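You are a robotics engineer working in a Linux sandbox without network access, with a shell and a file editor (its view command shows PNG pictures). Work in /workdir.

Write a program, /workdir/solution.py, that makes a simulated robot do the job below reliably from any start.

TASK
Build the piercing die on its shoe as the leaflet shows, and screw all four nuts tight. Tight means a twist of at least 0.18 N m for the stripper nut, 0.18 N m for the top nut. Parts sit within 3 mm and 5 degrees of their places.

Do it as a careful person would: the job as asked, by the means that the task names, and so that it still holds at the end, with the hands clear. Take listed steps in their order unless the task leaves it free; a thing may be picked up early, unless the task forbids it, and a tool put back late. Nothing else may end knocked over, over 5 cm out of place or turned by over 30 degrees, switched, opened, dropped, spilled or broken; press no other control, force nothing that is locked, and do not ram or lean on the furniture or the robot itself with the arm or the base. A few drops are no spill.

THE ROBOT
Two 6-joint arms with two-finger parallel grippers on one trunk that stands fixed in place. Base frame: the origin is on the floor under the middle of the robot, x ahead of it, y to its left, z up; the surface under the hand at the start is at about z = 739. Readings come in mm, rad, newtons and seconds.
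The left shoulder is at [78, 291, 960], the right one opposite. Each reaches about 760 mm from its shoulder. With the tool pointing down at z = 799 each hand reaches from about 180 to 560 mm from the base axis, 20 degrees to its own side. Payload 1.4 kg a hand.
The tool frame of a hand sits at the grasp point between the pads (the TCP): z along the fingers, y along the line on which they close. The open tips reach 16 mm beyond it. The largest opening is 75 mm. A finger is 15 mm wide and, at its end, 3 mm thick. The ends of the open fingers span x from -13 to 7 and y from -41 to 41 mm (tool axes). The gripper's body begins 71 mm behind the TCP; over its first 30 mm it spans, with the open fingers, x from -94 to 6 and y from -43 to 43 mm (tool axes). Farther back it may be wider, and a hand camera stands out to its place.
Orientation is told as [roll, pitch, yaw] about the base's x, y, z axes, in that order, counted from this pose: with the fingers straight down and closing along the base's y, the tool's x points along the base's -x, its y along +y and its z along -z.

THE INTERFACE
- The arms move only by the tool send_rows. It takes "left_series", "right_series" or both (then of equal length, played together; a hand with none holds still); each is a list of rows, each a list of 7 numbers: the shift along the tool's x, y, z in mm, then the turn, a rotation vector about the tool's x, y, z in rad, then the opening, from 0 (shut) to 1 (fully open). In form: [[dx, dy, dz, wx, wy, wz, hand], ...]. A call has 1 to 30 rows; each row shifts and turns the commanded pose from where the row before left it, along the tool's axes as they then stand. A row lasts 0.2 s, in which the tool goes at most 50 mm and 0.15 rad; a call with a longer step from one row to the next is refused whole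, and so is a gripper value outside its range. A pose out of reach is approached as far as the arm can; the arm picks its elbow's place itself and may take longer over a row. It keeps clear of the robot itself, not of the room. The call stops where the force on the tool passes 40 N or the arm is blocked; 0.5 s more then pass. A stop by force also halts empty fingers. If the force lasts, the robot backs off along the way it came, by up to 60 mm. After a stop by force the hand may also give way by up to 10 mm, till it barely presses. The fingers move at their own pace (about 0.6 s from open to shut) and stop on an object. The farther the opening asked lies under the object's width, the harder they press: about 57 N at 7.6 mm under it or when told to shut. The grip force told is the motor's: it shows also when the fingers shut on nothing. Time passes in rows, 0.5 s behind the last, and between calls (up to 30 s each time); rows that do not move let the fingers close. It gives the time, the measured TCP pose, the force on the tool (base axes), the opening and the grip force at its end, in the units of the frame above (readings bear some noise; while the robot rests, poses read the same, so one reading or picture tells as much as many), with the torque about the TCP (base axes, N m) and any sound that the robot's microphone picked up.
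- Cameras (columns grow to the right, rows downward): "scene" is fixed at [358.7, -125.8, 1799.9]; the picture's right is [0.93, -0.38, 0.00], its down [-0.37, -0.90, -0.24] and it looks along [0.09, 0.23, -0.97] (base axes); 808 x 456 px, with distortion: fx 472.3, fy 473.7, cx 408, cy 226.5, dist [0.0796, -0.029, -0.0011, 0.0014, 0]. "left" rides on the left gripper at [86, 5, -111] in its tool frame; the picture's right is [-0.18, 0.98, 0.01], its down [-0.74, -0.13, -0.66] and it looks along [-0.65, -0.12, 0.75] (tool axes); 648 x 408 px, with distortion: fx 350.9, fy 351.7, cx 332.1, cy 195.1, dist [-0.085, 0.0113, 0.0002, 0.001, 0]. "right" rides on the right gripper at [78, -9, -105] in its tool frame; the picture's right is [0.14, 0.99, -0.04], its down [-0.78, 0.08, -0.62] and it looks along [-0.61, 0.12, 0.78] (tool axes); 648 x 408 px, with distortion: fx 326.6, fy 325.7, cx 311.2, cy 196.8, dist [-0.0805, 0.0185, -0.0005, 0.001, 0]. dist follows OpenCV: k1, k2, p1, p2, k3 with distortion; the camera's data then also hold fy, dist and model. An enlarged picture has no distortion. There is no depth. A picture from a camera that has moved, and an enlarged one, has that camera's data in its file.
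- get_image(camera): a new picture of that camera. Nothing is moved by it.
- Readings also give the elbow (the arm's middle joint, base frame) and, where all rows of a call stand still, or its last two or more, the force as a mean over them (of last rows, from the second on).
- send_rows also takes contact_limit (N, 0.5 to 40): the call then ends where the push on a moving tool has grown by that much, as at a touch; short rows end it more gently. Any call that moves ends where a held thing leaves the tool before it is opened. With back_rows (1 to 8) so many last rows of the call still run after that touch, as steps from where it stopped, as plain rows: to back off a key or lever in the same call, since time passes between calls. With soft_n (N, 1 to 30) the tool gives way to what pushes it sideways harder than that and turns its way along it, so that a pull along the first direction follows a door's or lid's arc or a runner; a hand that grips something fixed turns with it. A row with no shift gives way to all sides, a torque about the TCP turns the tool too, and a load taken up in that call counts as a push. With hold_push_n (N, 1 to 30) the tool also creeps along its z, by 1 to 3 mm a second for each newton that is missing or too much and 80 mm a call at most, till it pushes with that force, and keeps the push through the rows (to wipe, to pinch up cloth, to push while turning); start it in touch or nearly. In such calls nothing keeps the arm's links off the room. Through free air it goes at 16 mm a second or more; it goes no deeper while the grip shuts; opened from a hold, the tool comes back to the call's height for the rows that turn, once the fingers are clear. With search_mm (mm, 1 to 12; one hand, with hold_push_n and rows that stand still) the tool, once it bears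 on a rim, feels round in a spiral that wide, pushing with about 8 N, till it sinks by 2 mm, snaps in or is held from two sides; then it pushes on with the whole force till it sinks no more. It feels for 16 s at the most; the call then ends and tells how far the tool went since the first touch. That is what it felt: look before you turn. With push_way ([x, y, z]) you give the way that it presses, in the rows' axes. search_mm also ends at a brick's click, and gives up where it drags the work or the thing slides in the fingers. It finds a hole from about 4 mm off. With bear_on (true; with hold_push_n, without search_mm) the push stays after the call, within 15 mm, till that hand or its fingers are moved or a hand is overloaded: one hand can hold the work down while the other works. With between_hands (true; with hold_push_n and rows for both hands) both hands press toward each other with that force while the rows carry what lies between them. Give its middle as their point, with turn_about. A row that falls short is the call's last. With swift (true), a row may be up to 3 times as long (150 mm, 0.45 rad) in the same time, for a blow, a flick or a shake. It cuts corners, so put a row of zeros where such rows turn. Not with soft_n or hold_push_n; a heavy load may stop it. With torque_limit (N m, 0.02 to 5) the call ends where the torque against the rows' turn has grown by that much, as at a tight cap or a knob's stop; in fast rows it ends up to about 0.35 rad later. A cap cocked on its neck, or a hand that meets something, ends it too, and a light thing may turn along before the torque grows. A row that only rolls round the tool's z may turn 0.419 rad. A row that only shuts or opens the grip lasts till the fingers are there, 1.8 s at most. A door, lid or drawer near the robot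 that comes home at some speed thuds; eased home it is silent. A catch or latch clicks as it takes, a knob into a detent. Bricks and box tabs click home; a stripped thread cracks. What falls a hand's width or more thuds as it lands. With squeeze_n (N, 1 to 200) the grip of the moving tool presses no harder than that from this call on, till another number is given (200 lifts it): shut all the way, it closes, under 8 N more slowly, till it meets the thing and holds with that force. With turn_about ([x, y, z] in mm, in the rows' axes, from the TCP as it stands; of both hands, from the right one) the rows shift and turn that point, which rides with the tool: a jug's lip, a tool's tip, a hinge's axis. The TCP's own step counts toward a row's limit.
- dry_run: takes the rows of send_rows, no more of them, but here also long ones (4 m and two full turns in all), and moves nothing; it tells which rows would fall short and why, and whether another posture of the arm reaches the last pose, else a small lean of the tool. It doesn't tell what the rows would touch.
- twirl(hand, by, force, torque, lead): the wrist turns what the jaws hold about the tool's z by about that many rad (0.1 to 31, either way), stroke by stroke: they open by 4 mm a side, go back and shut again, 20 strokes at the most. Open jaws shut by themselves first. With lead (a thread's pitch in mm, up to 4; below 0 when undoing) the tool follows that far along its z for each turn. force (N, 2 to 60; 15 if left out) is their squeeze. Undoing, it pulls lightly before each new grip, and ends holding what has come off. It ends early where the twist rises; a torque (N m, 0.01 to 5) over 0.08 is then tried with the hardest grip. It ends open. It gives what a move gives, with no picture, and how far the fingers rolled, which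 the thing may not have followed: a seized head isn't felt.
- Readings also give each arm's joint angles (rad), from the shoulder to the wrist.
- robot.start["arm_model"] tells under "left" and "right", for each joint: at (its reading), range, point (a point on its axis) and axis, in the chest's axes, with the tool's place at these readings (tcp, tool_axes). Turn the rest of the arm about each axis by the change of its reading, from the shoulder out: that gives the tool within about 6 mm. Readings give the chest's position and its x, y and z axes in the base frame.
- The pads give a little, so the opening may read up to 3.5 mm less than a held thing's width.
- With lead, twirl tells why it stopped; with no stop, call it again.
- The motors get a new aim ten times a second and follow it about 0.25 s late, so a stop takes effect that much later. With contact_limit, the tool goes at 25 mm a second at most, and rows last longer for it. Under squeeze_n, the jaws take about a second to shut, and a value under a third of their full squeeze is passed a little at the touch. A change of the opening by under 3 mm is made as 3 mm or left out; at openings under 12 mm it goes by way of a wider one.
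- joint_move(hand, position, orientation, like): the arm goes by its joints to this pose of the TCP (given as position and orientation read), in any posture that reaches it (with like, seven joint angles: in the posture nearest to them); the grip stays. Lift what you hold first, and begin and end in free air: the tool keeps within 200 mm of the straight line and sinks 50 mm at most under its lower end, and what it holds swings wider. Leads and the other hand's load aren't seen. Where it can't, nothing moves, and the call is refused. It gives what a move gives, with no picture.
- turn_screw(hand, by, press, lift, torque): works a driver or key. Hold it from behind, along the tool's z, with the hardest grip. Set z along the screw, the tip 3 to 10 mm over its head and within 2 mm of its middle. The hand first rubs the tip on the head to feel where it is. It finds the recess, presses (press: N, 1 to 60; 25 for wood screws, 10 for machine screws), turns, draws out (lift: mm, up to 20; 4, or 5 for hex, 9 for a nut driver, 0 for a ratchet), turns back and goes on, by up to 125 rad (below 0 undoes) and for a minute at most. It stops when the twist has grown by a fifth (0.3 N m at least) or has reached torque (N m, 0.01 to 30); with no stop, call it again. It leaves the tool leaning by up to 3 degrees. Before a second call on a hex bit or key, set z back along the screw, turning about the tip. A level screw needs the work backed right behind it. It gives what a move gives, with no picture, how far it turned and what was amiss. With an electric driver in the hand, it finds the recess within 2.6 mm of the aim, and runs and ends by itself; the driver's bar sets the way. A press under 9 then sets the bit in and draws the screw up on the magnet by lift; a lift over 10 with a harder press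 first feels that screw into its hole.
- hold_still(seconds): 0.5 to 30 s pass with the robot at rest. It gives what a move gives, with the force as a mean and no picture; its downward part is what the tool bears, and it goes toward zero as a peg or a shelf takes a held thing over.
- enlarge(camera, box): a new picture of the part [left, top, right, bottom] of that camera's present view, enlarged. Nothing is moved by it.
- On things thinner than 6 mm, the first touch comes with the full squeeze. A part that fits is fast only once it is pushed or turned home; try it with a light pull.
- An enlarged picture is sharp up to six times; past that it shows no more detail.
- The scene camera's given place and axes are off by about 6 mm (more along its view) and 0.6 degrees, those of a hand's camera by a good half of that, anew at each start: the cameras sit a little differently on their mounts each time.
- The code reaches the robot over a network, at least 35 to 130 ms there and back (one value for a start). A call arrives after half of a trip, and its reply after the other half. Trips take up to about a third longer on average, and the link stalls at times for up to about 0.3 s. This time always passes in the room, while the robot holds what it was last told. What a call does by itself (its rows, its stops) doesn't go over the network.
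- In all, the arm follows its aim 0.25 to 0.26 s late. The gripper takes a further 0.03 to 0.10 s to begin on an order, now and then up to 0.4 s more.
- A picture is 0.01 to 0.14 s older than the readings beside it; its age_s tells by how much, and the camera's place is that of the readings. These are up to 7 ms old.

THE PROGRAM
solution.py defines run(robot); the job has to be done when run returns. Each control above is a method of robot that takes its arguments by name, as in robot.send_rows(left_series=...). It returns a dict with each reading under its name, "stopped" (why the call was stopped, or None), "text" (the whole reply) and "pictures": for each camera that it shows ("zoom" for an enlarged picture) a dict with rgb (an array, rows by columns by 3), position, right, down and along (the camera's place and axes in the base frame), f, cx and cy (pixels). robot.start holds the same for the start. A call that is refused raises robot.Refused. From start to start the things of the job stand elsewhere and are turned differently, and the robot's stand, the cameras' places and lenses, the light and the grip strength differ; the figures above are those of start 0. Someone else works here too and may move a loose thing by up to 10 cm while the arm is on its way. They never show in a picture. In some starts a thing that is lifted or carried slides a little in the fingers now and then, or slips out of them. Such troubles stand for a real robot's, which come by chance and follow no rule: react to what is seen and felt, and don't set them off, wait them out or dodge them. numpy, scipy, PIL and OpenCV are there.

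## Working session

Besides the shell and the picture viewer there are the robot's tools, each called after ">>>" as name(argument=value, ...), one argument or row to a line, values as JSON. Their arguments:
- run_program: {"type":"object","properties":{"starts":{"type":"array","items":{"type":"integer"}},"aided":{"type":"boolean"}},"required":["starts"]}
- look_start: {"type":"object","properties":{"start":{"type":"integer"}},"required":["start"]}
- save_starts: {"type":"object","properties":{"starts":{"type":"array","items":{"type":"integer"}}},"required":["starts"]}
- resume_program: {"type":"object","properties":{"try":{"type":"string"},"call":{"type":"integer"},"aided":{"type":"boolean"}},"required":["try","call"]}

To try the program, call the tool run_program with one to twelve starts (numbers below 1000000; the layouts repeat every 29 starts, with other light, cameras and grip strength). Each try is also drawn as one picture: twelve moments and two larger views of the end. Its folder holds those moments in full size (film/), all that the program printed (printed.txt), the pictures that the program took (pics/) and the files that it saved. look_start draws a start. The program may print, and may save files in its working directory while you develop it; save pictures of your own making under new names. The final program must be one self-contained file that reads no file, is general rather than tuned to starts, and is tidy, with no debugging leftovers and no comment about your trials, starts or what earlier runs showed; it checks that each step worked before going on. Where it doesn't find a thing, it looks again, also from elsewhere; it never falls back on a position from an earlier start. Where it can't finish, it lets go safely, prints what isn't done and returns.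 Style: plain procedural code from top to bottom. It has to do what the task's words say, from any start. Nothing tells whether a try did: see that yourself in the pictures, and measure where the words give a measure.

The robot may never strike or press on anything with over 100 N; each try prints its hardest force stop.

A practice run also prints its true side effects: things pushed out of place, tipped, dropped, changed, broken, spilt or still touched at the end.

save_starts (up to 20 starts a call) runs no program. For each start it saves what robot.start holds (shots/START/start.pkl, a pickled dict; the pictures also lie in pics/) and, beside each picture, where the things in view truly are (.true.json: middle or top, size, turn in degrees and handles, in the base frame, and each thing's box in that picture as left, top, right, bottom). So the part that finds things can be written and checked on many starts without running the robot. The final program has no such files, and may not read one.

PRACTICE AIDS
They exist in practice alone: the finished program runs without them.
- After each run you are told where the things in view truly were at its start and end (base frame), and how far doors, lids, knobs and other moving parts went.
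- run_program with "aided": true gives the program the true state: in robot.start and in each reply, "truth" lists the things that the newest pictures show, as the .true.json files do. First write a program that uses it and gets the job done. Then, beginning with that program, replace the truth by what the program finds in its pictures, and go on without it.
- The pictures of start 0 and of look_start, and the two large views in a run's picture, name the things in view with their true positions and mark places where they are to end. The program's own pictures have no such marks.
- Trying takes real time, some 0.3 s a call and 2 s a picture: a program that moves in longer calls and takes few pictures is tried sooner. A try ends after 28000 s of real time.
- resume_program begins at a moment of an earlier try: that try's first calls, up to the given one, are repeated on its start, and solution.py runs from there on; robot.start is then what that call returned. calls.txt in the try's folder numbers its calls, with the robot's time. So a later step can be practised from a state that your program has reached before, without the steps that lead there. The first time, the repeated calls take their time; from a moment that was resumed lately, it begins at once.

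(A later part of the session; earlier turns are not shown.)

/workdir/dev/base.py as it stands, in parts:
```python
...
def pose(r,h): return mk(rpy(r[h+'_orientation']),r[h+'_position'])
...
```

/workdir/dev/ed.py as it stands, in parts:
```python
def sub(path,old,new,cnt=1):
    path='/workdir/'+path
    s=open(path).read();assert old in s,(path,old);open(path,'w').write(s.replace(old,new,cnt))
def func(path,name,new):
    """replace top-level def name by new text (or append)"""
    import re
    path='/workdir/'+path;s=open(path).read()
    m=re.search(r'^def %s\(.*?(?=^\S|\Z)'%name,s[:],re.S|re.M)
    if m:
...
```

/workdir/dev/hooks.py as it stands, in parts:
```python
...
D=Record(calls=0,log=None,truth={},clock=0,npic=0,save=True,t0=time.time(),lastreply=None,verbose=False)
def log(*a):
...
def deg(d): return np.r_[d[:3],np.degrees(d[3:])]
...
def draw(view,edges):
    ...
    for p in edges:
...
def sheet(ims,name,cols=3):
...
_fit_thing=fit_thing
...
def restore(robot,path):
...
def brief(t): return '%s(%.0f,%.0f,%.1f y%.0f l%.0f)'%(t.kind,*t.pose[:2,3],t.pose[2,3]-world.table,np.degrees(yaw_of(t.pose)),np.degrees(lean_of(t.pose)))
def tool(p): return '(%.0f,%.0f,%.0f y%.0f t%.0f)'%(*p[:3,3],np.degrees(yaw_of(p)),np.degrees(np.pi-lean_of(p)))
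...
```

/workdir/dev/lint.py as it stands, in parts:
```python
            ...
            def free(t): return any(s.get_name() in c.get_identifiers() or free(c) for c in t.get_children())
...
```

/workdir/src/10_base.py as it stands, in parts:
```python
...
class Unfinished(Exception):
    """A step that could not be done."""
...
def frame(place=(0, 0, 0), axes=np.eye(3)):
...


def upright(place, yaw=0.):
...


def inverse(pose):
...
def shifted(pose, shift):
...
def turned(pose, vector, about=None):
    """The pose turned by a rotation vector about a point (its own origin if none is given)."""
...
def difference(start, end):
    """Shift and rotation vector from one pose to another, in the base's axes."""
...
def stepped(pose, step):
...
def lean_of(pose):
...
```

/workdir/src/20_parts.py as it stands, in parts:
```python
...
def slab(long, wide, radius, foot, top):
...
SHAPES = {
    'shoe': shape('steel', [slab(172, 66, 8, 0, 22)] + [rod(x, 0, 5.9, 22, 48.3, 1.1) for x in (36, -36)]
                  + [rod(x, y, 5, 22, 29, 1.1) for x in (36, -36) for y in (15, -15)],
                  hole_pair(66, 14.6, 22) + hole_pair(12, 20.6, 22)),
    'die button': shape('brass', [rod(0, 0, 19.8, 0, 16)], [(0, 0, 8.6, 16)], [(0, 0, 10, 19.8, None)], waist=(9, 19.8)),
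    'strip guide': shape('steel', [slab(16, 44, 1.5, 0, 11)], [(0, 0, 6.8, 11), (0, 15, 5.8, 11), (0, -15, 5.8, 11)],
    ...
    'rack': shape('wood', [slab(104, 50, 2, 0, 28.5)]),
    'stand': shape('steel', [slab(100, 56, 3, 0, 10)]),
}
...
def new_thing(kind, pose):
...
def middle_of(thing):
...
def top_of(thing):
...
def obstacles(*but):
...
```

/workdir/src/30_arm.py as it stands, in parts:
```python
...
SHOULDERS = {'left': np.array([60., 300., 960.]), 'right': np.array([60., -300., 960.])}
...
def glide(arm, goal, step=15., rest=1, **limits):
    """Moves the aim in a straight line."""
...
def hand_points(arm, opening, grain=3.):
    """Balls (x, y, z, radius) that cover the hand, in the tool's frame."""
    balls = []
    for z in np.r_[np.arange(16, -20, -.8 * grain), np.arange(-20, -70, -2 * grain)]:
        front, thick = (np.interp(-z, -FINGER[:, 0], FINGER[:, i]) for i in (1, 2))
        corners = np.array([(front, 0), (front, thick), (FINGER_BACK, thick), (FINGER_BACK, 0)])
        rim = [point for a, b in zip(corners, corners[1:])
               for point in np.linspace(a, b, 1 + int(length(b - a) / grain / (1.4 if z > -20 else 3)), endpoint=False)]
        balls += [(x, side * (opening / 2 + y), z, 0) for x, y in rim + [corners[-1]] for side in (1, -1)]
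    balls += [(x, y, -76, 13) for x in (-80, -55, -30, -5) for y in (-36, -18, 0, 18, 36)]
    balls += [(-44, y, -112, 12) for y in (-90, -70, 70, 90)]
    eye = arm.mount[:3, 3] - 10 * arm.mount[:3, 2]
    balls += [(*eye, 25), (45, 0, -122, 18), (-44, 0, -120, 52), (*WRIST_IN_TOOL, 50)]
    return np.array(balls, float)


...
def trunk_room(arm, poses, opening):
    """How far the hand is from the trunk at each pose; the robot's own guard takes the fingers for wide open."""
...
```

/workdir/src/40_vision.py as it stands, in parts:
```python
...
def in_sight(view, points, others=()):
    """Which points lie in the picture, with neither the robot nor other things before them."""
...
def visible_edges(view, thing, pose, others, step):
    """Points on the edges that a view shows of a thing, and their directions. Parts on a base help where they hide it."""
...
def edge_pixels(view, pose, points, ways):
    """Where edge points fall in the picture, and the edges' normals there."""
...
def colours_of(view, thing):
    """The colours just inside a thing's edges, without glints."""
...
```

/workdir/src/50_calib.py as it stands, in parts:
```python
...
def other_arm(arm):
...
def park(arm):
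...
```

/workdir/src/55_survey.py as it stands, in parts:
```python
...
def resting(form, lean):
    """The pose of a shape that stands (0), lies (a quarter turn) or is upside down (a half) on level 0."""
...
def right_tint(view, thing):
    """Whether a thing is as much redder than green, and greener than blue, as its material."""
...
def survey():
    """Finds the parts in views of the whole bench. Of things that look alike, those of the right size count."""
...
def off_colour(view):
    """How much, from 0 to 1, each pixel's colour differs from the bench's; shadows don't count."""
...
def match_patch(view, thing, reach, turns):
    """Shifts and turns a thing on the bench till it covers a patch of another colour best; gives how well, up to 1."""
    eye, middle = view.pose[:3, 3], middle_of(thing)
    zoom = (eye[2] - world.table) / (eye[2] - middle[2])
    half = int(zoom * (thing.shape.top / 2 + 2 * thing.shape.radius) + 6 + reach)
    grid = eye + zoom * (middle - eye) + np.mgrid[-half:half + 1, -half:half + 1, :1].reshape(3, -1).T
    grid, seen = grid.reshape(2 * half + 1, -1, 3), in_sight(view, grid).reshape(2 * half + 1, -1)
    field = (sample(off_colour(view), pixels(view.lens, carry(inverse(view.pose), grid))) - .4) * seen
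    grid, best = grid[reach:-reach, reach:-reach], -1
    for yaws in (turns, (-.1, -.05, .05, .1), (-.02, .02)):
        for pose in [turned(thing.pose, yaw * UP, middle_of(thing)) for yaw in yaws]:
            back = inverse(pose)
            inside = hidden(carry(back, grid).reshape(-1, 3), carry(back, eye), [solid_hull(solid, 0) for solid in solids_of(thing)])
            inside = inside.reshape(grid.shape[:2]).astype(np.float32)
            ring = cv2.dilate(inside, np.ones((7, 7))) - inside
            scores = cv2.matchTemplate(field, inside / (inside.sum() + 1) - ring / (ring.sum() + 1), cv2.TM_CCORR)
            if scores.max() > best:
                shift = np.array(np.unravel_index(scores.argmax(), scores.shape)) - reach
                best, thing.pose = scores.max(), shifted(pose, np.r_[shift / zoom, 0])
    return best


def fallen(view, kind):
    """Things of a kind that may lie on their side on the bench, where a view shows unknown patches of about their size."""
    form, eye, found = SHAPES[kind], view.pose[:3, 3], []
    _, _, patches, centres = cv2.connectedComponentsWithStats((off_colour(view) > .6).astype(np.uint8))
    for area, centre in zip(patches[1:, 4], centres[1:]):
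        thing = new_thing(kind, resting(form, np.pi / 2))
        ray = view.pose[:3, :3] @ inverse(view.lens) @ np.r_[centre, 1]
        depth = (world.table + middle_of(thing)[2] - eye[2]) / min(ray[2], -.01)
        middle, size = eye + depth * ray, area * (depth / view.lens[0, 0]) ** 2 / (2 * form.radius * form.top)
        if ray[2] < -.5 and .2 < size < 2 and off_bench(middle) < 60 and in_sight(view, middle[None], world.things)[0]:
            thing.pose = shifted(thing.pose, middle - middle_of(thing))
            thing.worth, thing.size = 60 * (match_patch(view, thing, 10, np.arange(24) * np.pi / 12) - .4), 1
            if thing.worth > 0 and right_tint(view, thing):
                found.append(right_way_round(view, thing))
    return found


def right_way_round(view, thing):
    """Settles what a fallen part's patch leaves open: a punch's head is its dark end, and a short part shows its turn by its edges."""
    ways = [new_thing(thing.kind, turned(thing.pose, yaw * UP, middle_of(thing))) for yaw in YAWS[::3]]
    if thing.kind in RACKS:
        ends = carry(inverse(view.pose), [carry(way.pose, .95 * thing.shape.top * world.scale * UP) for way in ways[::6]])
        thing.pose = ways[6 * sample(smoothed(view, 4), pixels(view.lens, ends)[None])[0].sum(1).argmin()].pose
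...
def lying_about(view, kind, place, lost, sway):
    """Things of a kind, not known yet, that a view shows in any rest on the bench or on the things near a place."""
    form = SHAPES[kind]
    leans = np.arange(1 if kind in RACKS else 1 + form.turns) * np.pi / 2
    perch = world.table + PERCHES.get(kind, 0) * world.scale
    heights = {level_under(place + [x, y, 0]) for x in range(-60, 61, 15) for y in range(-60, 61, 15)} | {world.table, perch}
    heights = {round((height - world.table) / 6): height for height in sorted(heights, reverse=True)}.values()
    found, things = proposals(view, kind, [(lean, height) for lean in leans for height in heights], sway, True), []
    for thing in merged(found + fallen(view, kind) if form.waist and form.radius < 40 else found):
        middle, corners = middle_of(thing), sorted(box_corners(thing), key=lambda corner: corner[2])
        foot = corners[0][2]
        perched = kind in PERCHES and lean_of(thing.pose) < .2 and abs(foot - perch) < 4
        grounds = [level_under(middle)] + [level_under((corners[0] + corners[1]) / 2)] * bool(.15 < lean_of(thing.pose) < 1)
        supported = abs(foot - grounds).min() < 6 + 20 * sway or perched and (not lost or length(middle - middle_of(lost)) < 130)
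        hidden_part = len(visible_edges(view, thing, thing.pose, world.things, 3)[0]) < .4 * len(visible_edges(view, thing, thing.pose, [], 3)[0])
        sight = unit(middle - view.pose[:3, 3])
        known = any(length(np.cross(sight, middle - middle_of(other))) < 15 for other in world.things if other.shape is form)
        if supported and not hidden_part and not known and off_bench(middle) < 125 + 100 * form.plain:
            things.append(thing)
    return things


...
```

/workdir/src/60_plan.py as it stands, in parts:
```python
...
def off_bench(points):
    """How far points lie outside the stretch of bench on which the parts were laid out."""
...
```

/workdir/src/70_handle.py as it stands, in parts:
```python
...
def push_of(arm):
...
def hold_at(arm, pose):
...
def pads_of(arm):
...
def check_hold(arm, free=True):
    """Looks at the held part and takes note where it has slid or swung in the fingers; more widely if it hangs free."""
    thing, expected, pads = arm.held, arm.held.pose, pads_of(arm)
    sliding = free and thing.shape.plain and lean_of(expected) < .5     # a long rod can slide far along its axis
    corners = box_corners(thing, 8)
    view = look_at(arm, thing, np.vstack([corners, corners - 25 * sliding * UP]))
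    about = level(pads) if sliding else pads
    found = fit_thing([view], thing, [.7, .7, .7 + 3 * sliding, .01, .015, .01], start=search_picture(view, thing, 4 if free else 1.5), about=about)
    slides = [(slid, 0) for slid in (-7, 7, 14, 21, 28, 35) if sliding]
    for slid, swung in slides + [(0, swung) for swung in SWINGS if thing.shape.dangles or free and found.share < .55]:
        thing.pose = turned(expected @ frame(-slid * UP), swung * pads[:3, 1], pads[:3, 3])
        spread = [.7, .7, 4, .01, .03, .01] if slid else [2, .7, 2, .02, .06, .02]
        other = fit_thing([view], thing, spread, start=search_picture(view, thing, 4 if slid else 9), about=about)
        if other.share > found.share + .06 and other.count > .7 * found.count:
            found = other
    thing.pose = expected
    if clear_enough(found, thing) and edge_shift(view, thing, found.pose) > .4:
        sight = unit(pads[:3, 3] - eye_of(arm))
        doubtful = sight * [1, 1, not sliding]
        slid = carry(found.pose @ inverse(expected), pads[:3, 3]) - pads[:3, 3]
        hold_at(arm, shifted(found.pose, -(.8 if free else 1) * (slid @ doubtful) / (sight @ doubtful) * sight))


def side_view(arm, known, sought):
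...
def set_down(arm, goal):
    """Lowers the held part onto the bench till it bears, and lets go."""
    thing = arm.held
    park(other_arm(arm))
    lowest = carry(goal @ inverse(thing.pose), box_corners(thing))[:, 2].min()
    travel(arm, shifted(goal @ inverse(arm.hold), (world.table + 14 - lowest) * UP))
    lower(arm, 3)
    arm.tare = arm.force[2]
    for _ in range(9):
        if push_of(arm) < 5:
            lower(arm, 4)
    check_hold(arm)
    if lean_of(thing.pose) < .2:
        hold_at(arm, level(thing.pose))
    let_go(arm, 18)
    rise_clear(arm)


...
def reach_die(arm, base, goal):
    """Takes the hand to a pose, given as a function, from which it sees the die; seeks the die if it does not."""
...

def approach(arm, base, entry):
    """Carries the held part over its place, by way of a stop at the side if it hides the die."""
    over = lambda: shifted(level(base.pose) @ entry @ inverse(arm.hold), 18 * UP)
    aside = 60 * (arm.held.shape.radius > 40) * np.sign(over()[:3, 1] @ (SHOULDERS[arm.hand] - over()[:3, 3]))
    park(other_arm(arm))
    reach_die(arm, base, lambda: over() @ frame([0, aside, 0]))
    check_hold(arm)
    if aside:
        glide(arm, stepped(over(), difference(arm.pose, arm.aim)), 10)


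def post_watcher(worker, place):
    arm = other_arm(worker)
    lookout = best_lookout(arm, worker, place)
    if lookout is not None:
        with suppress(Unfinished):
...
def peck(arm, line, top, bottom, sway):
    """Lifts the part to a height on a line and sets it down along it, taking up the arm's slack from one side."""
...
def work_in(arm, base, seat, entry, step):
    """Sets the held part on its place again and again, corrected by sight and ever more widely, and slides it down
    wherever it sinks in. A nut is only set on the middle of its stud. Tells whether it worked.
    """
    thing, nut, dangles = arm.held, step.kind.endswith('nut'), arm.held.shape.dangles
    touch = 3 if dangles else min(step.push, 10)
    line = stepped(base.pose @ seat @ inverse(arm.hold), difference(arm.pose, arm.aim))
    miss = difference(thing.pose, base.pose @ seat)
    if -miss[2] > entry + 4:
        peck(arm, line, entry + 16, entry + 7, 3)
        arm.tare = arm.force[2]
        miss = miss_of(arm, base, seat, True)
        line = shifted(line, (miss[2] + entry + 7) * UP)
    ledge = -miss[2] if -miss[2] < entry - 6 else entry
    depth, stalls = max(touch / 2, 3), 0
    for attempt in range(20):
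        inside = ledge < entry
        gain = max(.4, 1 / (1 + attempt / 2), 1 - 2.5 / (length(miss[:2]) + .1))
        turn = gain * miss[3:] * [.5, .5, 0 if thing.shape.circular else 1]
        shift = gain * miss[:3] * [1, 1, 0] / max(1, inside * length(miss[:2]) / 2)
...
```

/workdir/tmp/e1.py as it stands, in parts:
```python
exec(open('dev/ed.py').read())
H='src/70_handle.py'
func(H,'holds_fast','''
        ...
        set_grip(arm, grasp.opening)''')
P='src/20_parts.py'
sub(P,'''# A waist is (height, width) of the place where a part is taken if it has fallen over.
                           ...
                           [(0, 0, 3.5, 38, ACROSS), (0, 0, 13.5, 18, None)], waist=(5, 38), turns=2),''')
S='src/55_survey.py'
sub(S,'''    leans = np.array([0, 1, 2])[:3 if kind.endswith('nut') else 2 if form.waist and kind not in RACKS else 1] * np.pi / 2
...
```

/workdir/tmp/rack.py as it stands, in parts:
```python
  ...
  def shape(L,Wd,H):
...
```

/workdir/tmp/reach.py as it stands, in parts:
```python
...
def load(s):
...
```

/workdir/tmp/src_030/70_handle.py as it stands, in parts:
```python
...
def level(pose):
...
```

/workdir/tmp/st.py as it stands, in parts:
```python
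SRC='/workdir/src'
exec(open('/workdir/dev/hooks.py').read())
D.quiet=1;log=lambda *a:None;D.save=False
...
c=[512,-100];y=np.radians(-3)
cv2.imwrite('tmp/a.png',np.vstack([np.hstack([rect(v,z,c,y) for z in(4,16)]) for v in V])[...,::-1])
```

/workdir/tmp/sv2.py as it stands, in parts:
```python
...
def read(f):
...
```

```bash
cd /workdir && cat > tmp/sw.py <<'E'
SRC='/workdir/src'
exec(open('/workdir/dev/hooks.py').read())
D.quiet=1;log=lambda *a:None;D.save=False
restore(None,'runs/063_start203/state_end.pkl');V=pickle.load(open('runs/063_start203/v.pkl','rb'))
arm=arms['left'];t=arm.held;t.shape=SHAPES[t.kind];exp=t.pose;pads=pads_of(arm);print(tool(arm.pose),brief(t))
ims=[]
for vs in ([V[0]],[V[1]],[V[0],V[2]]):
    R=[];t0=time.time()
    for slid in range(0,43,7):
        row=[]
        for sw in np.arange(-.6,.61,.15):
            t.pose=turned(exp@frame(-slid*UP),sw*pads[:3,1],pads[:3,3])
            f=_fit_thing(vs,t,[3,.7,4,.02,.1,.02],(5,3,1.5,.8),about=pads);R.append((f.share,f.count,slid,sw,f));row.append('%.2f/%3d'%(f.share,f.count))
        print(slid,*row)
    b=max(R,key=lambda r:(r[0]-.2)*r[1]);print(b[:4],deg(difference(exp,b[4].pose)),time.time()-t0)
    for v in vs:
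        p,w=visible_edges(v,t,b[4].pose,obstacles(t),2.);p0,w0=visible_edges(v,t,exp,obstacles(t),5.)
        ims.append(draw(v,np.vstack([edge_pixels(v,b[4].pose,p,w)[0],edge_pixels(v,exp,p0,w0)[0]])))
ims=[np.pad(i[:500,:650],((0,max(0,500-i.shape[0])),(0,max(0,650-i.shape[1])),(0,0))) for i in ims]
sheet(ims,'tmp/a.png',2)
E
python3 tmp/sw.py
```

```text
(520,3,835 y-46 t31) guide pillar(523,-1,35.5 y0 l1)
0 0.24/126 0.25/109 0.25/110 0.27/111 0.27/113 0.15/102 0.14/101 0.13/ 82 0.16/ 82
7 0.19/114 0.17/112 0.22/113 0.25/114 0.23/110 0.22/114 0.18/ 90 0.17/ 83 0.12/ 90
14 0.14/114 0.19/117 0.21/107 0.24/107 0.25/107 0.13/ 86 0.12/ 90 0.14/ 94 0.13/ 94
21 0.15/116 0.18/110 0.23/105 0.25/105 0.24/107 0.26/106 0.13/ 90 0.22/103 0.14/ 83
28 0.12/119 0.16/111 0.19/ 94 0.22/100 0.20/102 0.11/ 85 0.15/ 85 0.21/ 97 0.14/ 87
35 0.14/124 0.14/106 0.13/ 94 0.14/ 84 0.12/ 94 0.12/ 86 0.14/ 89 0.11/ 87 0.10/ 88
42 0.10/116 0.11/ 95 0.14/ 86 0.13/ 84 0.11/ 92 0.13/ 88 0.16/ 89 0.11/ 92 0.14/ 92
(np.float64(0.27040907620903903), 111, 0, np.float64(-0.1499999999999999)) [ 10.44 -10.72  -1.58 -10.76  -7.87   0.07] 0.8391275405883789
0 0.24/129 0.28/109 0.15/ 79 0.15/ 81 0.15/ 81 0.18/ 82 0.20/ 78 0.20/ 86 0.19/ 83
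7 0.17/106 0.25/110 0.29/110 0.15/ 83 0.19/ 81 0.22/ 88 0.31/114 0.22/ 85 0.16/ 87
14 0.18/111 0.23/119 0.23/107 0.21/ 87 0.22/ 87 0.20/ 84 0.17/ 91 0.17/ 90 0.18/ 93
21 0.16/116 0.22/107 0.23/106 0.18/ 84 0.21/ 84 0.20/ 84 0.24/ 86 0.26/111 0.19/113
28 0.15/119 0.18/113 0.13/ 96 0.19/ 85 0.20/ 84 0.19/ 85 0.21/ 86 0.18/ 84 0.11/ 95
35 0.12/120 0.15/105 0.09/ 87 0.15/ 86 0.20/ 87 0.18/ 87 0.18/ 87 0.16/ 85 0.09/ 92
42 0.10/130 0.10/106 0.13/ 86 0.16/ 85 0.20/ 87 0.17/ 85 0.20/ 88 0.14/ 88 0.10/ 90
(np.float64(0.3127763404074141), 114, 7, np.float64(0.30000000000000016)) [-12.93  16.21   0.34  13.92  12.91  -0.2 ] 0.8099329471588135
0 0.40/187 0.17/191 0.20/186 0.20/193 0.26/188 0.17/206 0.12/195 0.17/209 0.12/197
7 0.42/211 0.16/212 0.14/200 0.20/197 0.21/196 0.25/214 0.15/194 0.16/208 0.10/198
14 0.40/224 0.14/210 0.16/211 0.19/192 0.20/184 0.17/188 0.11/202 0.12/194 0.08/195
21 0.40/241 0.15/215 0.15/214 0.16/197 0.22/185 0.12/167 0.11/183 0.14/193 0.10/208
28 0.41/245 0.14/225 0.15/217 0.15/189 0.18/181 0.12/169 0.12/171 0.14/191 0.12/208
35 0.37/263 0.13/230 0.12/214 0.13/184 0.15/170 0.10/169 0.11/176 0.11/178 0.10/195
42 0.37/262 0.11/236 0.10/213 0.12/177 0.14/170 0.12/166 0.13/176 0.12/189 0.08/206
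(np.float64(0.4137664105153576), 245, 28, np.float64(-0.6)) [ 35.69 -37.2  -13.28 -30.66 -27.48   0.21] 1.7953424453735352
```

View /workdir/tmp/a.png

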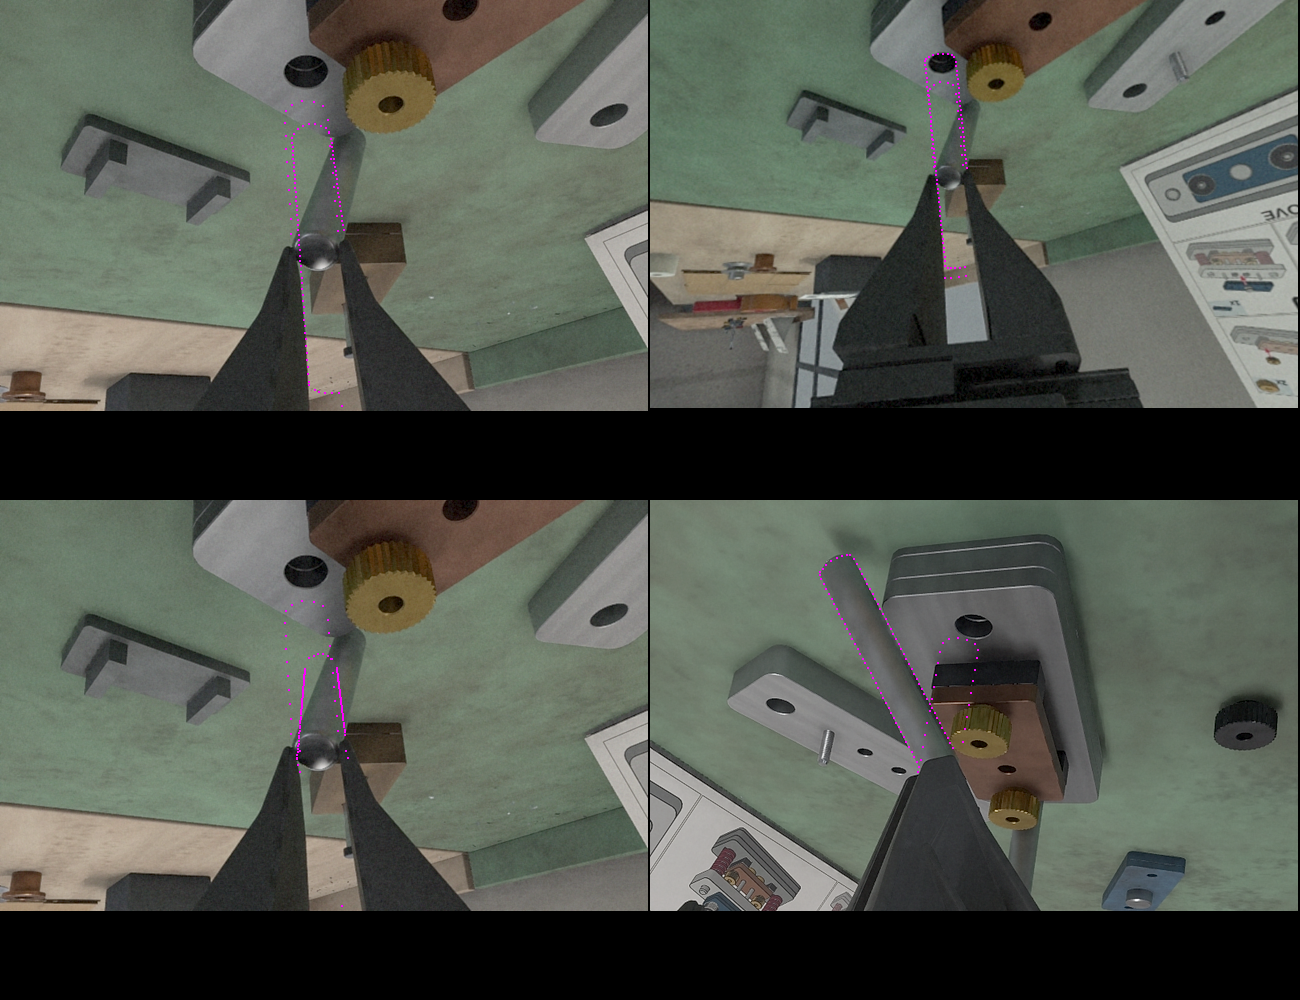

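```bash
cd /workdir && cat > tmp/sh2.py <<'E'
import glob,re,numpy as np,pickle
one=[];two=[];op=[]
for f in sorted(glob.glob('/workdir/runs/04[3-7]*/log.txt')):
    L=open(f).read().splitlines();cur={};held=False
    for l in L:
        if 'gripped' in l:
            held='guide pillar' in l and re.search(r' l\d\)',l)
            if held: m=re.search(r'gripped ([\d.]+) of ([\d.]+)',l);op.append(float(m[1])-float(m[2]))
        if 'inserted' in l or 'set down' in l or 'RAISE' in l and 'Missing' in l: held=False
        m=re.match(r'\[(\d+) \d+\]\s+fit \[([\d, ]+)\] guide pillar share ([\d.]+) (\d+)',l)
        if m and held: k=(int(m[1]),',' in m[2]);cur[k]=max(cur.get(k,0),float(m[3]))
    for (c,t),s in cur.items(): (two if t else one).append((s,f.split('/')[-2],c))
for A in(one,two):
    print(len(A),np.percentile([a[0] for a in A],[0,2,5,10,25,50,90]));print(sorted(A)[:14])
print(np.percentile(op,[0,5,50,95,100]))
E
python3 tmp/sh2.py; python3 - <<'E'
SRC='/workdir/src'
exec(open('/workdir/dev/hooks.py').read())
restore(None,'/workdir/runs/063_start203/state_end.pkl');print(arms['left'].opening,arms['left'].width)
E
```

```text
143 [0.34   0.5368 0.611  0.692  0.775  0.85   0.95  ]
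[(0.34, '043_start23', 605), (0.5, '043_start23', 624), (0.52, '047_start127', 373), (0.54, '043_start26', 588), (0.56, '047_start127', 410), (0.58, '046_start52', 678), (0.61, '046_start60', 619), (0.61, '047_start135', 858), (0.62, '043_start106', 813), (0.62, '047_start135', 817), (0.63, '047_start135', 861), (0.66, '047_start127', 377), (0.67, '046_start20', 612), (0.67, '046_start24', 668)]
12.9 13.755695045462833Traceback (most recent call last):
  File "/workdir/tmp/sh2.py", line 14, in <module>
    print(len(A),np.percentile([a[0] for a in A],[0,2,5,10,25,50,90]));print(sorted(A)[:14])
                 ~~~~~~~~~~~~~^^^^^^^^^^^^^^^^^^^^^^^^^^^^^^^^^^^^^^^
    return _quantile_unchecked(
        a, q, axis, out, overwrite_input, method, keepdims, weights)
    return _ureduce(a,
                    func=_quantile_ureduce_func,
    ...<5 lines>...
                    overwrite_input=overwrite_input,
                    method=method)
    r = func(a, **kwargs)
    result = _quantile(arr,
                       quantiles=q,
    ...<2 lines>...
                       out=out,
                       weights=wgt)
    slices_having_nans = np.isnan(arr[-1, ...])
                                  ~~~^^^^^^^^^
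IndexError: index -1 is out of bounds for axis 0 with size 0
```

```bash
cd /workdir && grep -n "(313,-43\|(31[0-9],-4[0-9],7" runs/047_start126/log.txt | cut -c1-220 | head; grep -n "  ! " runs/047_start126/log.txt | grep -v "twist\|torque" | cut -c1-260 | head -20; grep SURVEY runs/047_start126/log.txt | cut -c1-700
```

```text
558:[439 660] GRIP die spring(270,-33,12.3 y-12 l90) right cost 6.59 take (313,-42,738 y-12 t35) give (410,40,765 y-0 t55)
559:[440 669]    travel right (313,-42,787 y-12 t35) miss [ 0.7 -1.4 -0.3  0.4 -0.1  0.9]
578:[451 681] GRIP die spring(270,-33,12.3 y-12 l90) right cost 8.88 take (313,-42,738 y-12 t35) give (412,35,765 y30 t55)
580:[452 684]    travel right (313,-42,787 y-12 t35) miss [ 1.1  0.4  0.2  0.1 -0.4 -0.1]
563:[442 671]   ! send_rows None {'the right forearm leant on something, up to 6 N': ''}
564:[443 672]   ! send_rows None {'the right forearm leant on something, up to 11 N': ''}
565:[444 673]   ! send_rows None {'the right forearm leant on something, up to 12 N': ''}
568:[446 675]   ! send_rows stopped in row 5 (right hand): the arm was blocked (forearm on something outside); the commanded pose is now the measured one {'the right forearm leant on something, up to 41 N': '', 'hardest press of base, trunk or arm so far': '41
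571:[448 677]   ! send_rows None {'the right forearm leant on something, up to 38 N': '', 'hardest press of base, trunk or arm so far': '41 N'}
572:[449 678]   ! send_rows stopped in row 3 (right hand): the arm was blocked (forearm on something outside); the commanded pose is now the measured one {'the right forearm leant on something, up to 46 N': '', 'hardest press of base, trunk or arm so far': '45
574:[450 679]   ! send_rows None {'the right forearm leant on something, up to 22 N': '', 'hardest press of base, trunk or arm so far': '45 N'}
575:[451 681]   ! send_rows None {'the right forearm leant on something, up to 14 N': '', 'hardest press of base, trunk or arm so far': '45 N'}
579:[452 684]   ! send_rows None {'hardest press of base, trunk or arm so far': '45 N'}
584:[454 686]   ! send_rows None {'the right forearm leant on something, up to 7 N': '', 'hardest press of base, trunk or arm so far': '45 N'}
585:[455 687]   ! send_rows None {'the right forearm leant on something, up to 7 N': '', 'hardest press of base, trunk or arm so far': '45 N'}
586:[456 688]   ! send_rows None {'the right forearm leant on something, up to 8 N': '', 'hardest press of base, trunk or arm so far': '45 N'}
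589:[458 690]   ! send_rows None {'the right forearm leant on something, up to 29 N': '', 'hardest press of base, trunk or arm so far': '45 N'}
590:[459 691]   ! send_rows None {'the right forearm leant on something, up to 19 N': '', 'hardest press of base, trunk or arm so far': '45 N'}
591:[460 692]   ! send_rows None {'the right forearm leant on something, up to 21 N': '', 'hardest press of base, trunk or arm so far': '45 N'}
594:[462 694]   ! send_rows stopped in row 2 (right hand): the arm was blocked; the commanded pose is now the measured one {'the right forearm leant on something, up to 29 N': '', 'hardest press of base, trunk or arm so far': '45 N', 'stopped in row 2 (right h
596:[463 695]   ! send_rows None {'hardest press of base, trunk or arm so far': '45 N'}
598:[464 697]   ! send_rows None {'the right forearm leant on something, up to 4 N': '', 'hardest press of base, trunk or arm so far': '45 N'}
601:[466 701]   ! send_rows None {'hardest press of base, trunk or arm so far': '45 N'}
603:[467 703]   ! send_rows None {'hardest press of base, trunk or arm so far': '45 N'}
[127 235] SURVEY ['shoe(504,-106,0.0 y-92 l0)', 'die button(385,9,-0.0 y-0 l0)', 'die button(436,-425,-0.0 y-0 l0)', 'stand(500,71,0.0 y102 l0)', 'stripper plate(500,71,16.2 y102 l0)', 'stripper nut(407,-110,0.0 y0 l0)', 'punch plate(602,-94,-0.0 y81 l0)', 'strip guide(431,89,-0.0 y42 l0)', 'headed punch(568,-378,8.1 y58 l0)', 'headed punch(541,-421,8.1 y58 l0)', 'rack(555,-399,-0.0 y58 l0)', 'stripper nut(328,-407,0.0 y-0 l0)', 'die spring(341,-45,-0.0 y-0 l0)', 'strip guide(542,-249,-0.0 y16 l0)', 'backing plate(356,-275,-0.0 y107 l0)', 'top nut(420,222,-0.0 y0 l0)', 'guide pillar(619,162,8.1 y75 l0)', 'guide pillar(605,109,8.1 y75 l0)', 'rack(612,135,-0.0 y75 l0)', 'die spring(684,123,-0.
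```

```bash
cd /workdir && cat > tmp/e8.py <<'E'
exec(open('dev/ed.py').read())
sub('src/20_parts.py',"""    'stand': shape('steel', [slab(100, 56, 3, 0, 10)]),""","""    'stand': shape('steel', [slab(76, 38, 2, 0, 4)] + [(x, 0, 3.5, 16, .5, 4, 16, 0.) for x in (24, -24)]),""")
sub('src/30_arm.py',"""    balls += [(-44, y, -112, 12) for y in (-90, -70, 70, 90)]
""","""    balls += [(-44, y, -112, 12) for y in (-90, -70, 70, 90)] + [(-98, y, -166, 38) for y in (-30, 30)]
""")
sub('src/55_survey.py',"""    grid, seen = grid.reshape(2 * half + 1, -1, 3), in_sight(view, grid).reshape(2 * half + 1, -1)
""","""    posts = [other for other in obstacles(thing) if other.shape.top > 3 * other.shape.radius]
    grid, seen = grid.reshape(2 * half + 1, -1, 3), in_sight(view, grid, posts).reshape(2 * half + 1, -1)
""")
func('src/55_survey.py','fallen','''def fallen(view, kind):
    """Things of a kind that may lie on their side on the bench, where a view shows unknown patches of about their size.
    A long part that has rolled against something is sought in the larger patch that both make.
    """
    form, eye, found = SHAPES[kind], view.pose[:3, 3], []
    _, _, patches, centres = cv2.connectedComponentsWithStats((off_colour(view) > .6).astype(np.uint8))
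    for patch, centre in zip(patches[1:], centres[1:]):
        thing = new_thing(kind, resting(form, np.pi / 2))
        ray = view.pose[:3, :3] @ inverse(view.lens) @ np.r_[centre, 1]
        depth = (world.table + middle_of(thing)[2] - eye[2]) / min(ray[2], -.01)
        middle, grain = eye + depth * ray, depth / view.lens[0, 0]
        size = patch[4] * grain ** 2 / (2 * form.radius * form.top)
        if ray[2] < -.5 and off_bench(middle) < 60 and size > .2:
            alone = size < 2 and in_sight(view, middle[None], world.things)[0]
            if alone or size > 1.5 and form.top > 30:
                thing.pose = shifted(thing.pose, middle - middle_of(thing))
                match = match_patch(view, thing, 10 if alone else min(int(patch[2:4].max() * grain / 2), 120), np.arange(24) * np.pi / 12)
                thing.worth, thing.size = 60 * (match - (.4 if alone else .55)), 1
                if thing.worth > 0 and right_tint(view, thing):
                    found.append(right_way_round(view, thing))
    return found
''')
H='src/70_handle.py'
sub(H,'''    """Looks at the held part and takes note where it has slid or swung in the fingers; more widely if it hangs free."""
''','''    """Looks at the held part and takes note where it has slid or swung in the fingers; more widely if it hangs free.
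    Gives the share of its outline that shows.
    """
''')
sub(H,'''    slides = [(slid, 0) for slid in (-7, 7, 14, 21, 28, 35) if sliding]
''','''    overhang = (inverse(expected) @ pads)[2, 3] - thing.shape.grips[0][2] * world.scale
    slides = [(slid, 0) for slid in (-7, 7, 14, 21, 28, 35) if sliding and overhang + slid > 1]
''')
sub(H,'''(slid @ doubtful) / (sight @ doubtful) * sight))
''','''(slid @ doubtful) / (sight @ doubtful) * sight))
    return found.share
''')
sub(H,'''    for _ in range(9):
        if push_of(arm) < 5:''','''    for _ in range(17 if thing.shape.plain else 9):
        if push_of(arm) < 5:''')
func(H,'approach','''def approach(arm, base, entry):
    """Carries the held part over its place, by way of a stop at the side if it hides the die."""
    thing = arm.held
    over = lambda: shifted(level(base.pose) @ entry @ inverse(arm.hold), 18 * UP)
    aside = 60 * (thing.shape.radius > 40) * np.sign(over()[:3, 1] @ (SHOULDERS[arm.hand] - over()[:3, 3]))
    if lean_of(over()) < np.pi - TILTS[-1] - .1 or trunk_room(arm, over()[None], arm.width)[0] < 0:
        raise Unfinished('the %s has swung too far in the fingers' % thing.kind)
    park(other_arm(arm))
    reach_die(arm, base, lambda: over() @ frame([0, aside, 0]))
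    if check_hold(arm) < .33 and thing.kind == 'guide pillar':      # it may hang by its very end
        hold_at(arm, shifted(thing.pose, min(pads_of(arm)[2, 3] + 5 - top_of(thing), 0) * UP))
        raise Unfinished('the %s hangs askew in the fingers' % thing.kind)
    if aside:
        glide(arm, stepped(over(), difference(arm.pose, arm.aim)), 10)
''')
sub(H,'''        peck(arm, line, entry + 16, entry + 7, 3)
        arm.tare = arm.force[2]
''','''        arm.tare = arm.force[2]
        peck(arm, line, entry + 16, entry + 7, 3)
        if thing.shape.plain and push_of(arm) > 8:      # it touches already, so it has slid unseen
            gap = (-difference(thing.pose, base.pose @ seat)[2] - entry) * UP
            hold_at(arm, shifted(thing.pose, -gap))
            line = shifted(line, gap)
            peck(arm, line, entry + 16, entry + 7, 3)
        arm.tare = arm.force[2]
''')
E
python3 tmp/e8.py && cat > tmp/fs.py <<'E'
SRC='/workdir/src'
exec(open('/workdir/dev/hooks.py').read())
D.quiet=1;log=lambda *a:None;D.save=False
restore(None,'runs/062_start203/state_end.pkl');V=pickle.load(open('runs/062_start203/stand.pkl','rb'))
world.things.append(new_thing('stand',upright([517,-88,world.table],.07)))
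for v in V:
    t0=time.time();print([(brief(t),t.worth) for t in fallen(v,'guide pillar')],time.time()-t0)
    print([(brief(t),t.worth) for t in lying_about(v,'guide pillar',np.array([520,-60,740]),None,.1)])
E
python3 tmp/fs.py; ls runs/*/survey.pkl | wc -l
```

```text
[] 0.3407273292541504
[]
[] 0.24581480026245117
[]
8
```

```bash
cd /workdir && cat >> tmp/fs.py <<'E'
_mp=match_patch;ims=[]
def match_patch(view,thing,reach,turns):
    m=middle_of(thing);r=_mp(view,thing,reach,turns);print(' mp',m,reach,r,brief(thing),middle_of(thing),right_tint(view,thing));return r
for v in V:
    fallen(v,'guide pillar');ims+=[draw(v,[]),np.dstack([(255*off_colour(v)).astype(np.uint8)]*3)]
sheet(ims,'tmp/a.png',2)
E
python3 tmp/fs.py
```

```text
[] 0.36330175399780273
[]
[] 0.24344086647033691
[]
 mp [541.62  47.35 742.8 ] 64 0.32424057 guide pillar(486,-32,6.9 y82 l90) [492.11  13.07 742.8 ] True
 mp [533.12   2.51 742.8 ] 39 0.26517788 guide pillar(470,-10,6.9 y-1 l90) [516.12 -10.71 742.8 ] False
```

View /workdir/tmp/a.png

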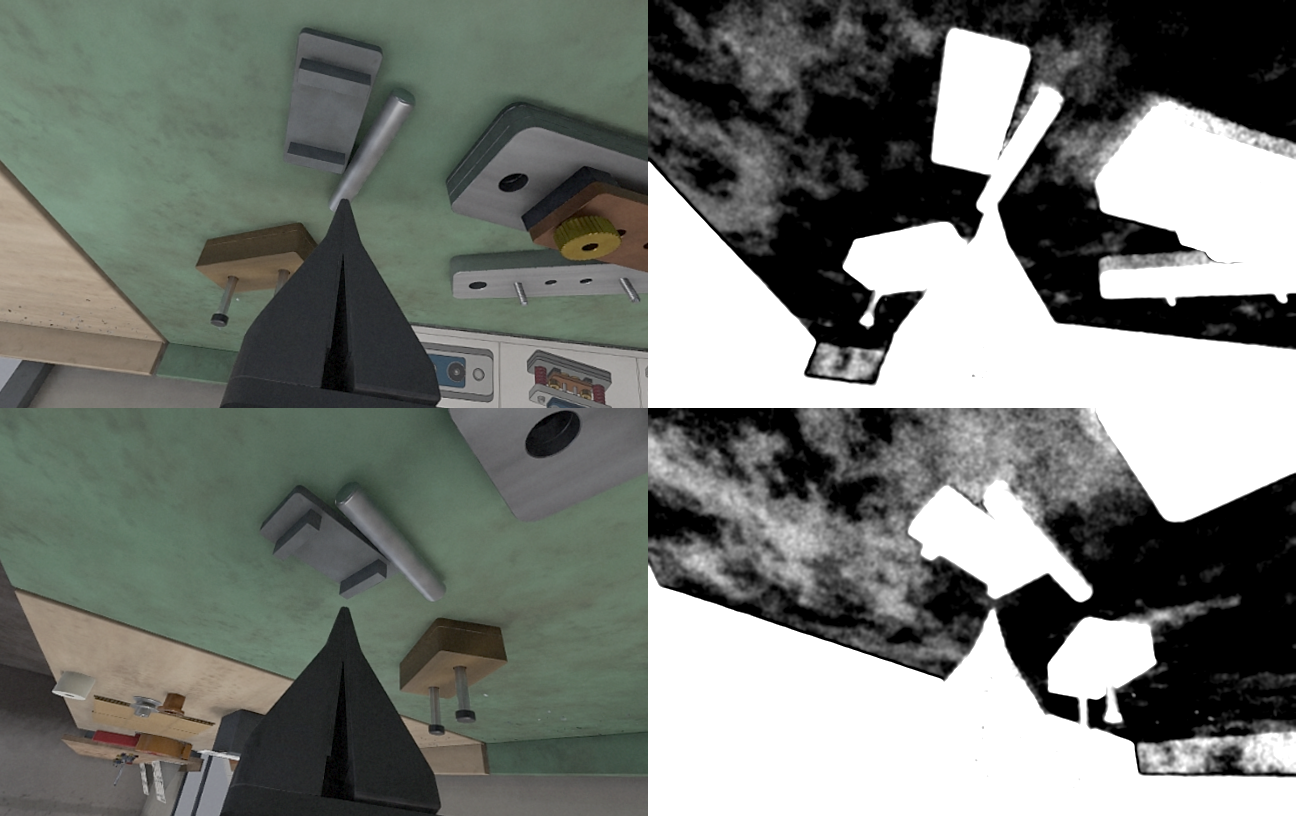

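```bash
cd /workdir && cat > tmp/e9.py <<'E'
exec(open('dev/ed.py').read())
func('src/55_survey.py','fallen','''def lone_patches(view, size, height):
    """The places at a height where a view shows unknown patches of about a size, in square mm."""
    eye = view.pose[:3, 3]
    _, _, patches, centres = cv2.connectedComponentsWithStats((off_colour(view) > .6).astype(np.uint8))
    for area, centre in zip(patches[1:, 4], centres[1:]):
        ray = view.pose[:3, :3] @ inverse(view.lens) @ np.r_[centre, 1]
        depth = (height - eye[2]) / min(ray[2], -.01)
        middle = eye + depth * ray
        if ray[2] < -.5 and .2 < area * (depth / view.lens[0, 0]) ** 2 / size < 2 and in_sight(view, middle[None], world.things)[0]:
            yield middle


def fallen(view, kind, place):
    """Things of a kind that may lie on their side on the bench. A long part that has rolled against something
    makes no patch of its own, so it is sought all round a place.
    """
    form, found = SHAPES[kind], []
    height = world.table + form.radius * world.scale
    searches = [(middle, 10, .4) for middle in lone_patches(view, 2 * form.radius * form.top, height)]
    if form.top > 30:
        searches += [(np.r_[place[:2] + [x, y], height], 45, .6) for x in (-90, 0, 90) for y in (-90, 0, 90)]
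    for middle, reach, needed in searches:
        if off_bench(middle) < 60:
            thing = new_thing(kind, shifted(resting(form, np.pi / 2), np.r_[middle[:2], world.table]))
            thing.worth, thing.size = 60 * (match_patch(view, thing, reach, np.arange(24) * np.pi / 12) - needed), 1
            if thing.worth > 0 and right_tint(view, thing):
                found.append(right_way_round(view, thing))
    return found
''')
sub('src/55_survey.py','fallen(view, kind) if','fallen(view, kind, place) if')
E
python3 tmp/e9.py; cat > tmp/fs.py <<'E'
exec(open('/workdir/tmp/sv2.py').read())
restore(None,'runs/062_start203/state_end.pkl');V=pickle.load(open('runs/062_start203/stand.pkl','rb'))
world.things.append(new_thing('stand',upright([517,-88,world.table],.07)))
P=np.array([520,-60,740.])
for v in V:
    t0=time.time();print([(brief(t),round(t.worth,1)) for t in fallen(v,'guide pillar',P)],time.time()-t0)
    print([(brief(t),round(t.worth,1)) for t in lying_about(v,'guide pillar',P,None,.1)])
print(glob.glob('runs/*/survey.pkl'),os.cpu_count())
E
python3 tmp/fs.py; ls runs/03[3-7]*/ | head -40
```

```text
[] 1.6410589218139648
[]
[] 1.5013737678527832
[]
['runs/030_start17/survey.pkl', 'runs/030_start5/survey.pkl', 'runs/030_start9/survey.pkl', 'runs/030_start1/survey.pkl', 'runs/030_start2/survey.pkl', 'runs/030_start3/survey.pkl', 'runs/030_start8/survey.pkl', 'runs/030_start0/survey.pkl'] 2
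runs/033_start0/:
calls.txt
dbg
film.png
log.txt
printed.txt
solution.py
state_2.pkl
state_3.pkl
state_4.pkl
state_5.pkl
state_6.pkl
state_survey.pkl

runs/033_start1/:
calls.txt
dbg
film.png
log.txt
printed.txt
solution.py
state_2.pkl
state_3.pkl
state_4.pkl
state_5.pkl
state_6.pkl
state_survey.pkl

runs/033_start12/:
calls.txt
dbg
film.png
log.txt
printed.txt
solution.py
state_2.pkl
state_3.pkl
state_4.pkl
state_5.pkl
state_6.pkl
```

```bash
cd /workdir && cat >> tmp/fs.py <<'E'
_mp=match_patch;ims=[]
def match_patch(view,thing,reach,turns):
    m=middle_of(thing);r=_mp(view,thing,reach,turns);print(' mp',m,reach,r,brief(thing),middle_of(thing),right_tint(view,thing));return r
for v in V: fallen(v,'guide pillar',P)
E
python3 tmp/fs.py | grep mp
```

```text
 mp [430.   30.  742.8] 45 0.11214626 guide pillar(417,-6,6.9 y45 l90) [449.04  26.19 742.8 ] False
 mp [520.  -60.  742.8] 45 0.5991478 guide pillar(579,-83,6.9 y169 l90) [534.28 -74.28 742.8 ] False
 mp [520.   30.  742.8] 45 0.3284226 guide pillar(487,-26,6.9 y82 l90) [493.34  19.53 742.8 ] False
 mp [ 610.  -150.   742.8] 45 0.4466595 guide pillar(660,-180,6.9 y123 l90) [ 634.76 -141.43  742.8 ] True
 mp [610.  -60.  742.8] 45 0.43986478 guide pillar(659,-179,6.9 y123 l90) [ 633.8  -139.98  742.8 ] True
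 mp [610.   30.  742.8] 45 0.3232429 guide pillar(599,16,6.9 y25 l90) [640.47  35.71 742.8 ] False
 mp [430.   30.  742.8] 45 0.2810788 guide pillar(503,-10,6.9 y2 l90) [549.03  -8.73 742.8 ] False
 mp [520.  -60.  742.8] 45 0.4811256 guide pillar(579,-80,6.9 y169 l90) [534.17 -71.34 742.8 ] False
 mp [520.   30.  742.8] 45 0.2682489 guide pillar(471,-11,6.9 y-1 l90) [517.17 -11.57 742.8 ] False
 mp [ 610.  -150.   742.8] 45 0.446129 guide pillar(660,-174,6.9 y122 l90) [ 635.51 -134.89  742.8 ] True
 mp [610.  -60.  742.8] 45 0.84034294 guide pillar(579,-80,6.9 y169 l90) [533.48 -71.34 742.8 ] False
 mp [610.   30.  742.8] 45 0.20962632 guide pillar(548,-20,6.9 y67 l90) [565.6   22.44 742.8 ] False
```

```bash
cd /workdir && sed -n '/^def colours_of/,/^def /p' src/40_vision.py; grep -n "greys" src/*.py; cat > tmp/fs2.py <<'E'
exec(open('/workdir/tmp/sv2.py').read())
restore(None,'runs/062_start203/state_end.pkl');V=pickle.load(open('runs/062_start203/stand.pkl','rb'))
print(arms['right'].greys)
ims=[]
for v in V:
    t=new_thing('guide pillar',upright([534,-73,world.table],np.radians(169))@resting(SHAPES['guide pillar'],np.pi/2))
    print(match_patch(v,t,10,(0,)))
    c=colours_of(v,t);red,green,blue=(c/v.grey).T
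    print(v.grey,np.median(c,0),np.median(np.array([red-green,green-blue])/(red+green+blue+20),1))
    p,w=visible_edges(v,t,t.pose,[],4.);ims.append(draw(v,edge_pixels(v,t.pose,p,w)[0]))
sheet(ims,'tmp/a.png',2)
E
python3 tmp/fs2.py
```

```text
def colours_of(view, thing):
    """The colours just inside a thing's edges, without glints."""
    places, normals = edge_pixels(view, thing.pose, *visible_edges(view, thing, thing.pose, [], 2))
    if len(places) < 20:
        return None
    per_mm = view.lens[0, 0] / length(thing.pose[:3, 3] - view.pose[:3, 3])
    colours = sample(smoothed(view, 1), (places - 2.5 * per_mm * normals)[None])[0]
    return colours[colours.max(1) <= max(235, np.percentile(colours.max(1), 20))]


def crossings(view, places, normals, reach):
src/40_vision.py:17:        view.hands, view.grey = [(arm.pose, arm.opening)], np.median(arm.greys, 0)
src/50_calib.py:16:                            greys=[np.ones(3)], watching=False, doubt=0.)
src/50_calib.py:132:        arm.greys.append(grey / grey.mean())
[array([1., 1., 1.]), array([1.33, 0.97, 0.7 ], dtype=float32), array([1.24, 1.01, 0.75], dtype=float32), array([1.32, 0.96, 0.72], dtype=float32), array([1.32, 0.94, 0.74], dtype=float32), array([1.37, 1.01, 0.61], dtype=float32), array([1.31, 0.95, 0.74], dtype=float32), array([1.24, 0.99, 0.77], dtype=float32), array([1.25, 0.98, 0.77], dtype=float32), array([1.21, 0.99, 0.8 ], dtype=float32), array([1.13, 0.99, 0.88], dtype=float32), array([1.19, 0.99, 0.82], dtype=float32)]
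0.5854053
[1.24 0.99 0.76] [62.64 66.28 64.78] [-0.07 -0.09]
0.5128002
[1.24 0.99 0.76] [60.13 63.55 60.57] [-0.07 -0.08]
```

```bash
cd /workdir && cat > tmp/e10.py <<'E'
exec(open('dev/ed.py').read())
sub('src/55_survey.py',"ring = cv2.dilate(inside, np.ones((7, 7))) - inside","ring = cv2.dilate(inside, np.ones((9, 9))) - cv2.dilate(inside, None)")
E
cat > tmp/fs.py <<'E'
exec(open('/workdir/tmp/sv2.py').read())
restore(None,'runs/062_start203/state_end.pkl');V=pickle.load(open('runs/062_start203/stand.pkl','rb'))
world.things.append(new_thing('stand',upright([517,-88,world.table],.07)))
P=np.array([520,-60,740.])
_mp=match_patch;ims=[]
def match_patch(view,thing,reach,turns):
    m=middle_of(thing);r=_mp(view,thing,reach,turns)
    if r>.45: print(' mp',m,reach,r,brief(thing),middle_of(thing),right_tint(view,thing))
    return r
for v in V:
    v.grey=np.ones(3)
    L=lying_about(v,'guide pillar',P,None,.1);print([(brief(t),round(t.worth,1)) for t in L])
    p,w=visible_edges(v,L[0],L[0].pose,[],4.);ims.append(cv2.resize(draw(v,edge_pixels(v,L[0].pose,p,w)[0])[20:240,220:500],None,fx=2,fy=2))
sheet(ims,'tmp/a.png',2)
E
python3 tmp/fs.py; python3 tmp/e10.py; python3 tmp/fs.py
```

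```text
 mp [520.  -60.  742.8] 45 0.5991478 guide pillar(579,-83,6.9 y169 l90) [534.28 -74.28 742.8 ] True
[]
 mp [520.  -60.  742.8] 45 0.63373226 guide pillar(579,-83,6.9 y170 l90) [534.28 -74.28 742.8 ] True
 mp [ 610.  -150.   742.8] 45 0.5054779 guide pillar(662,-181,6.9 y124 l90) [ 636.66 -143.33  742.8 ] True
 mp [610.  -60.  742.8] 45 0.47546718 guide pillar(660,-179,6.9 y123 l90) [ 634.76 -139.98  742.8 ] True
[('guide pillar(489,-66,6.9 y-10 l90)', np.float32(2.0))]
 mp [520.  -60.  742.8] 45 0.51607317 guide pillar(579,-81,6.9 y168 l90) [534.17 -71.34 742.8 ] True
 mp [ 610.  -150.   742.8] 45 0.5060298 guide pillar(661,-174,6.9 y122 l90) [ 636.45 -134.89  742.8 ] True
 mp [610.  -60.  742.8] 45 0.88245445 guide pillar(578,-80,6.9 y170 l90) [532.54 -71.34 742.8 ] True
[('guide pillar(578,-80,6.9 y170 l90)', np.float32(16.9))]Traceback (most recent call last):
  File "/workdir/tmp/fs.py", line 13, in <module>
    p,w=visible_edges(v,L[0],L[0].pose,[],4.);ims.append(cv2.resize(draw(v,edge_pixels(v,L[0].pose,p,w)[0])[20:240,220:500],None,fx=2,fy=2))
                        ~^^^
IndexError: list index out of range
```

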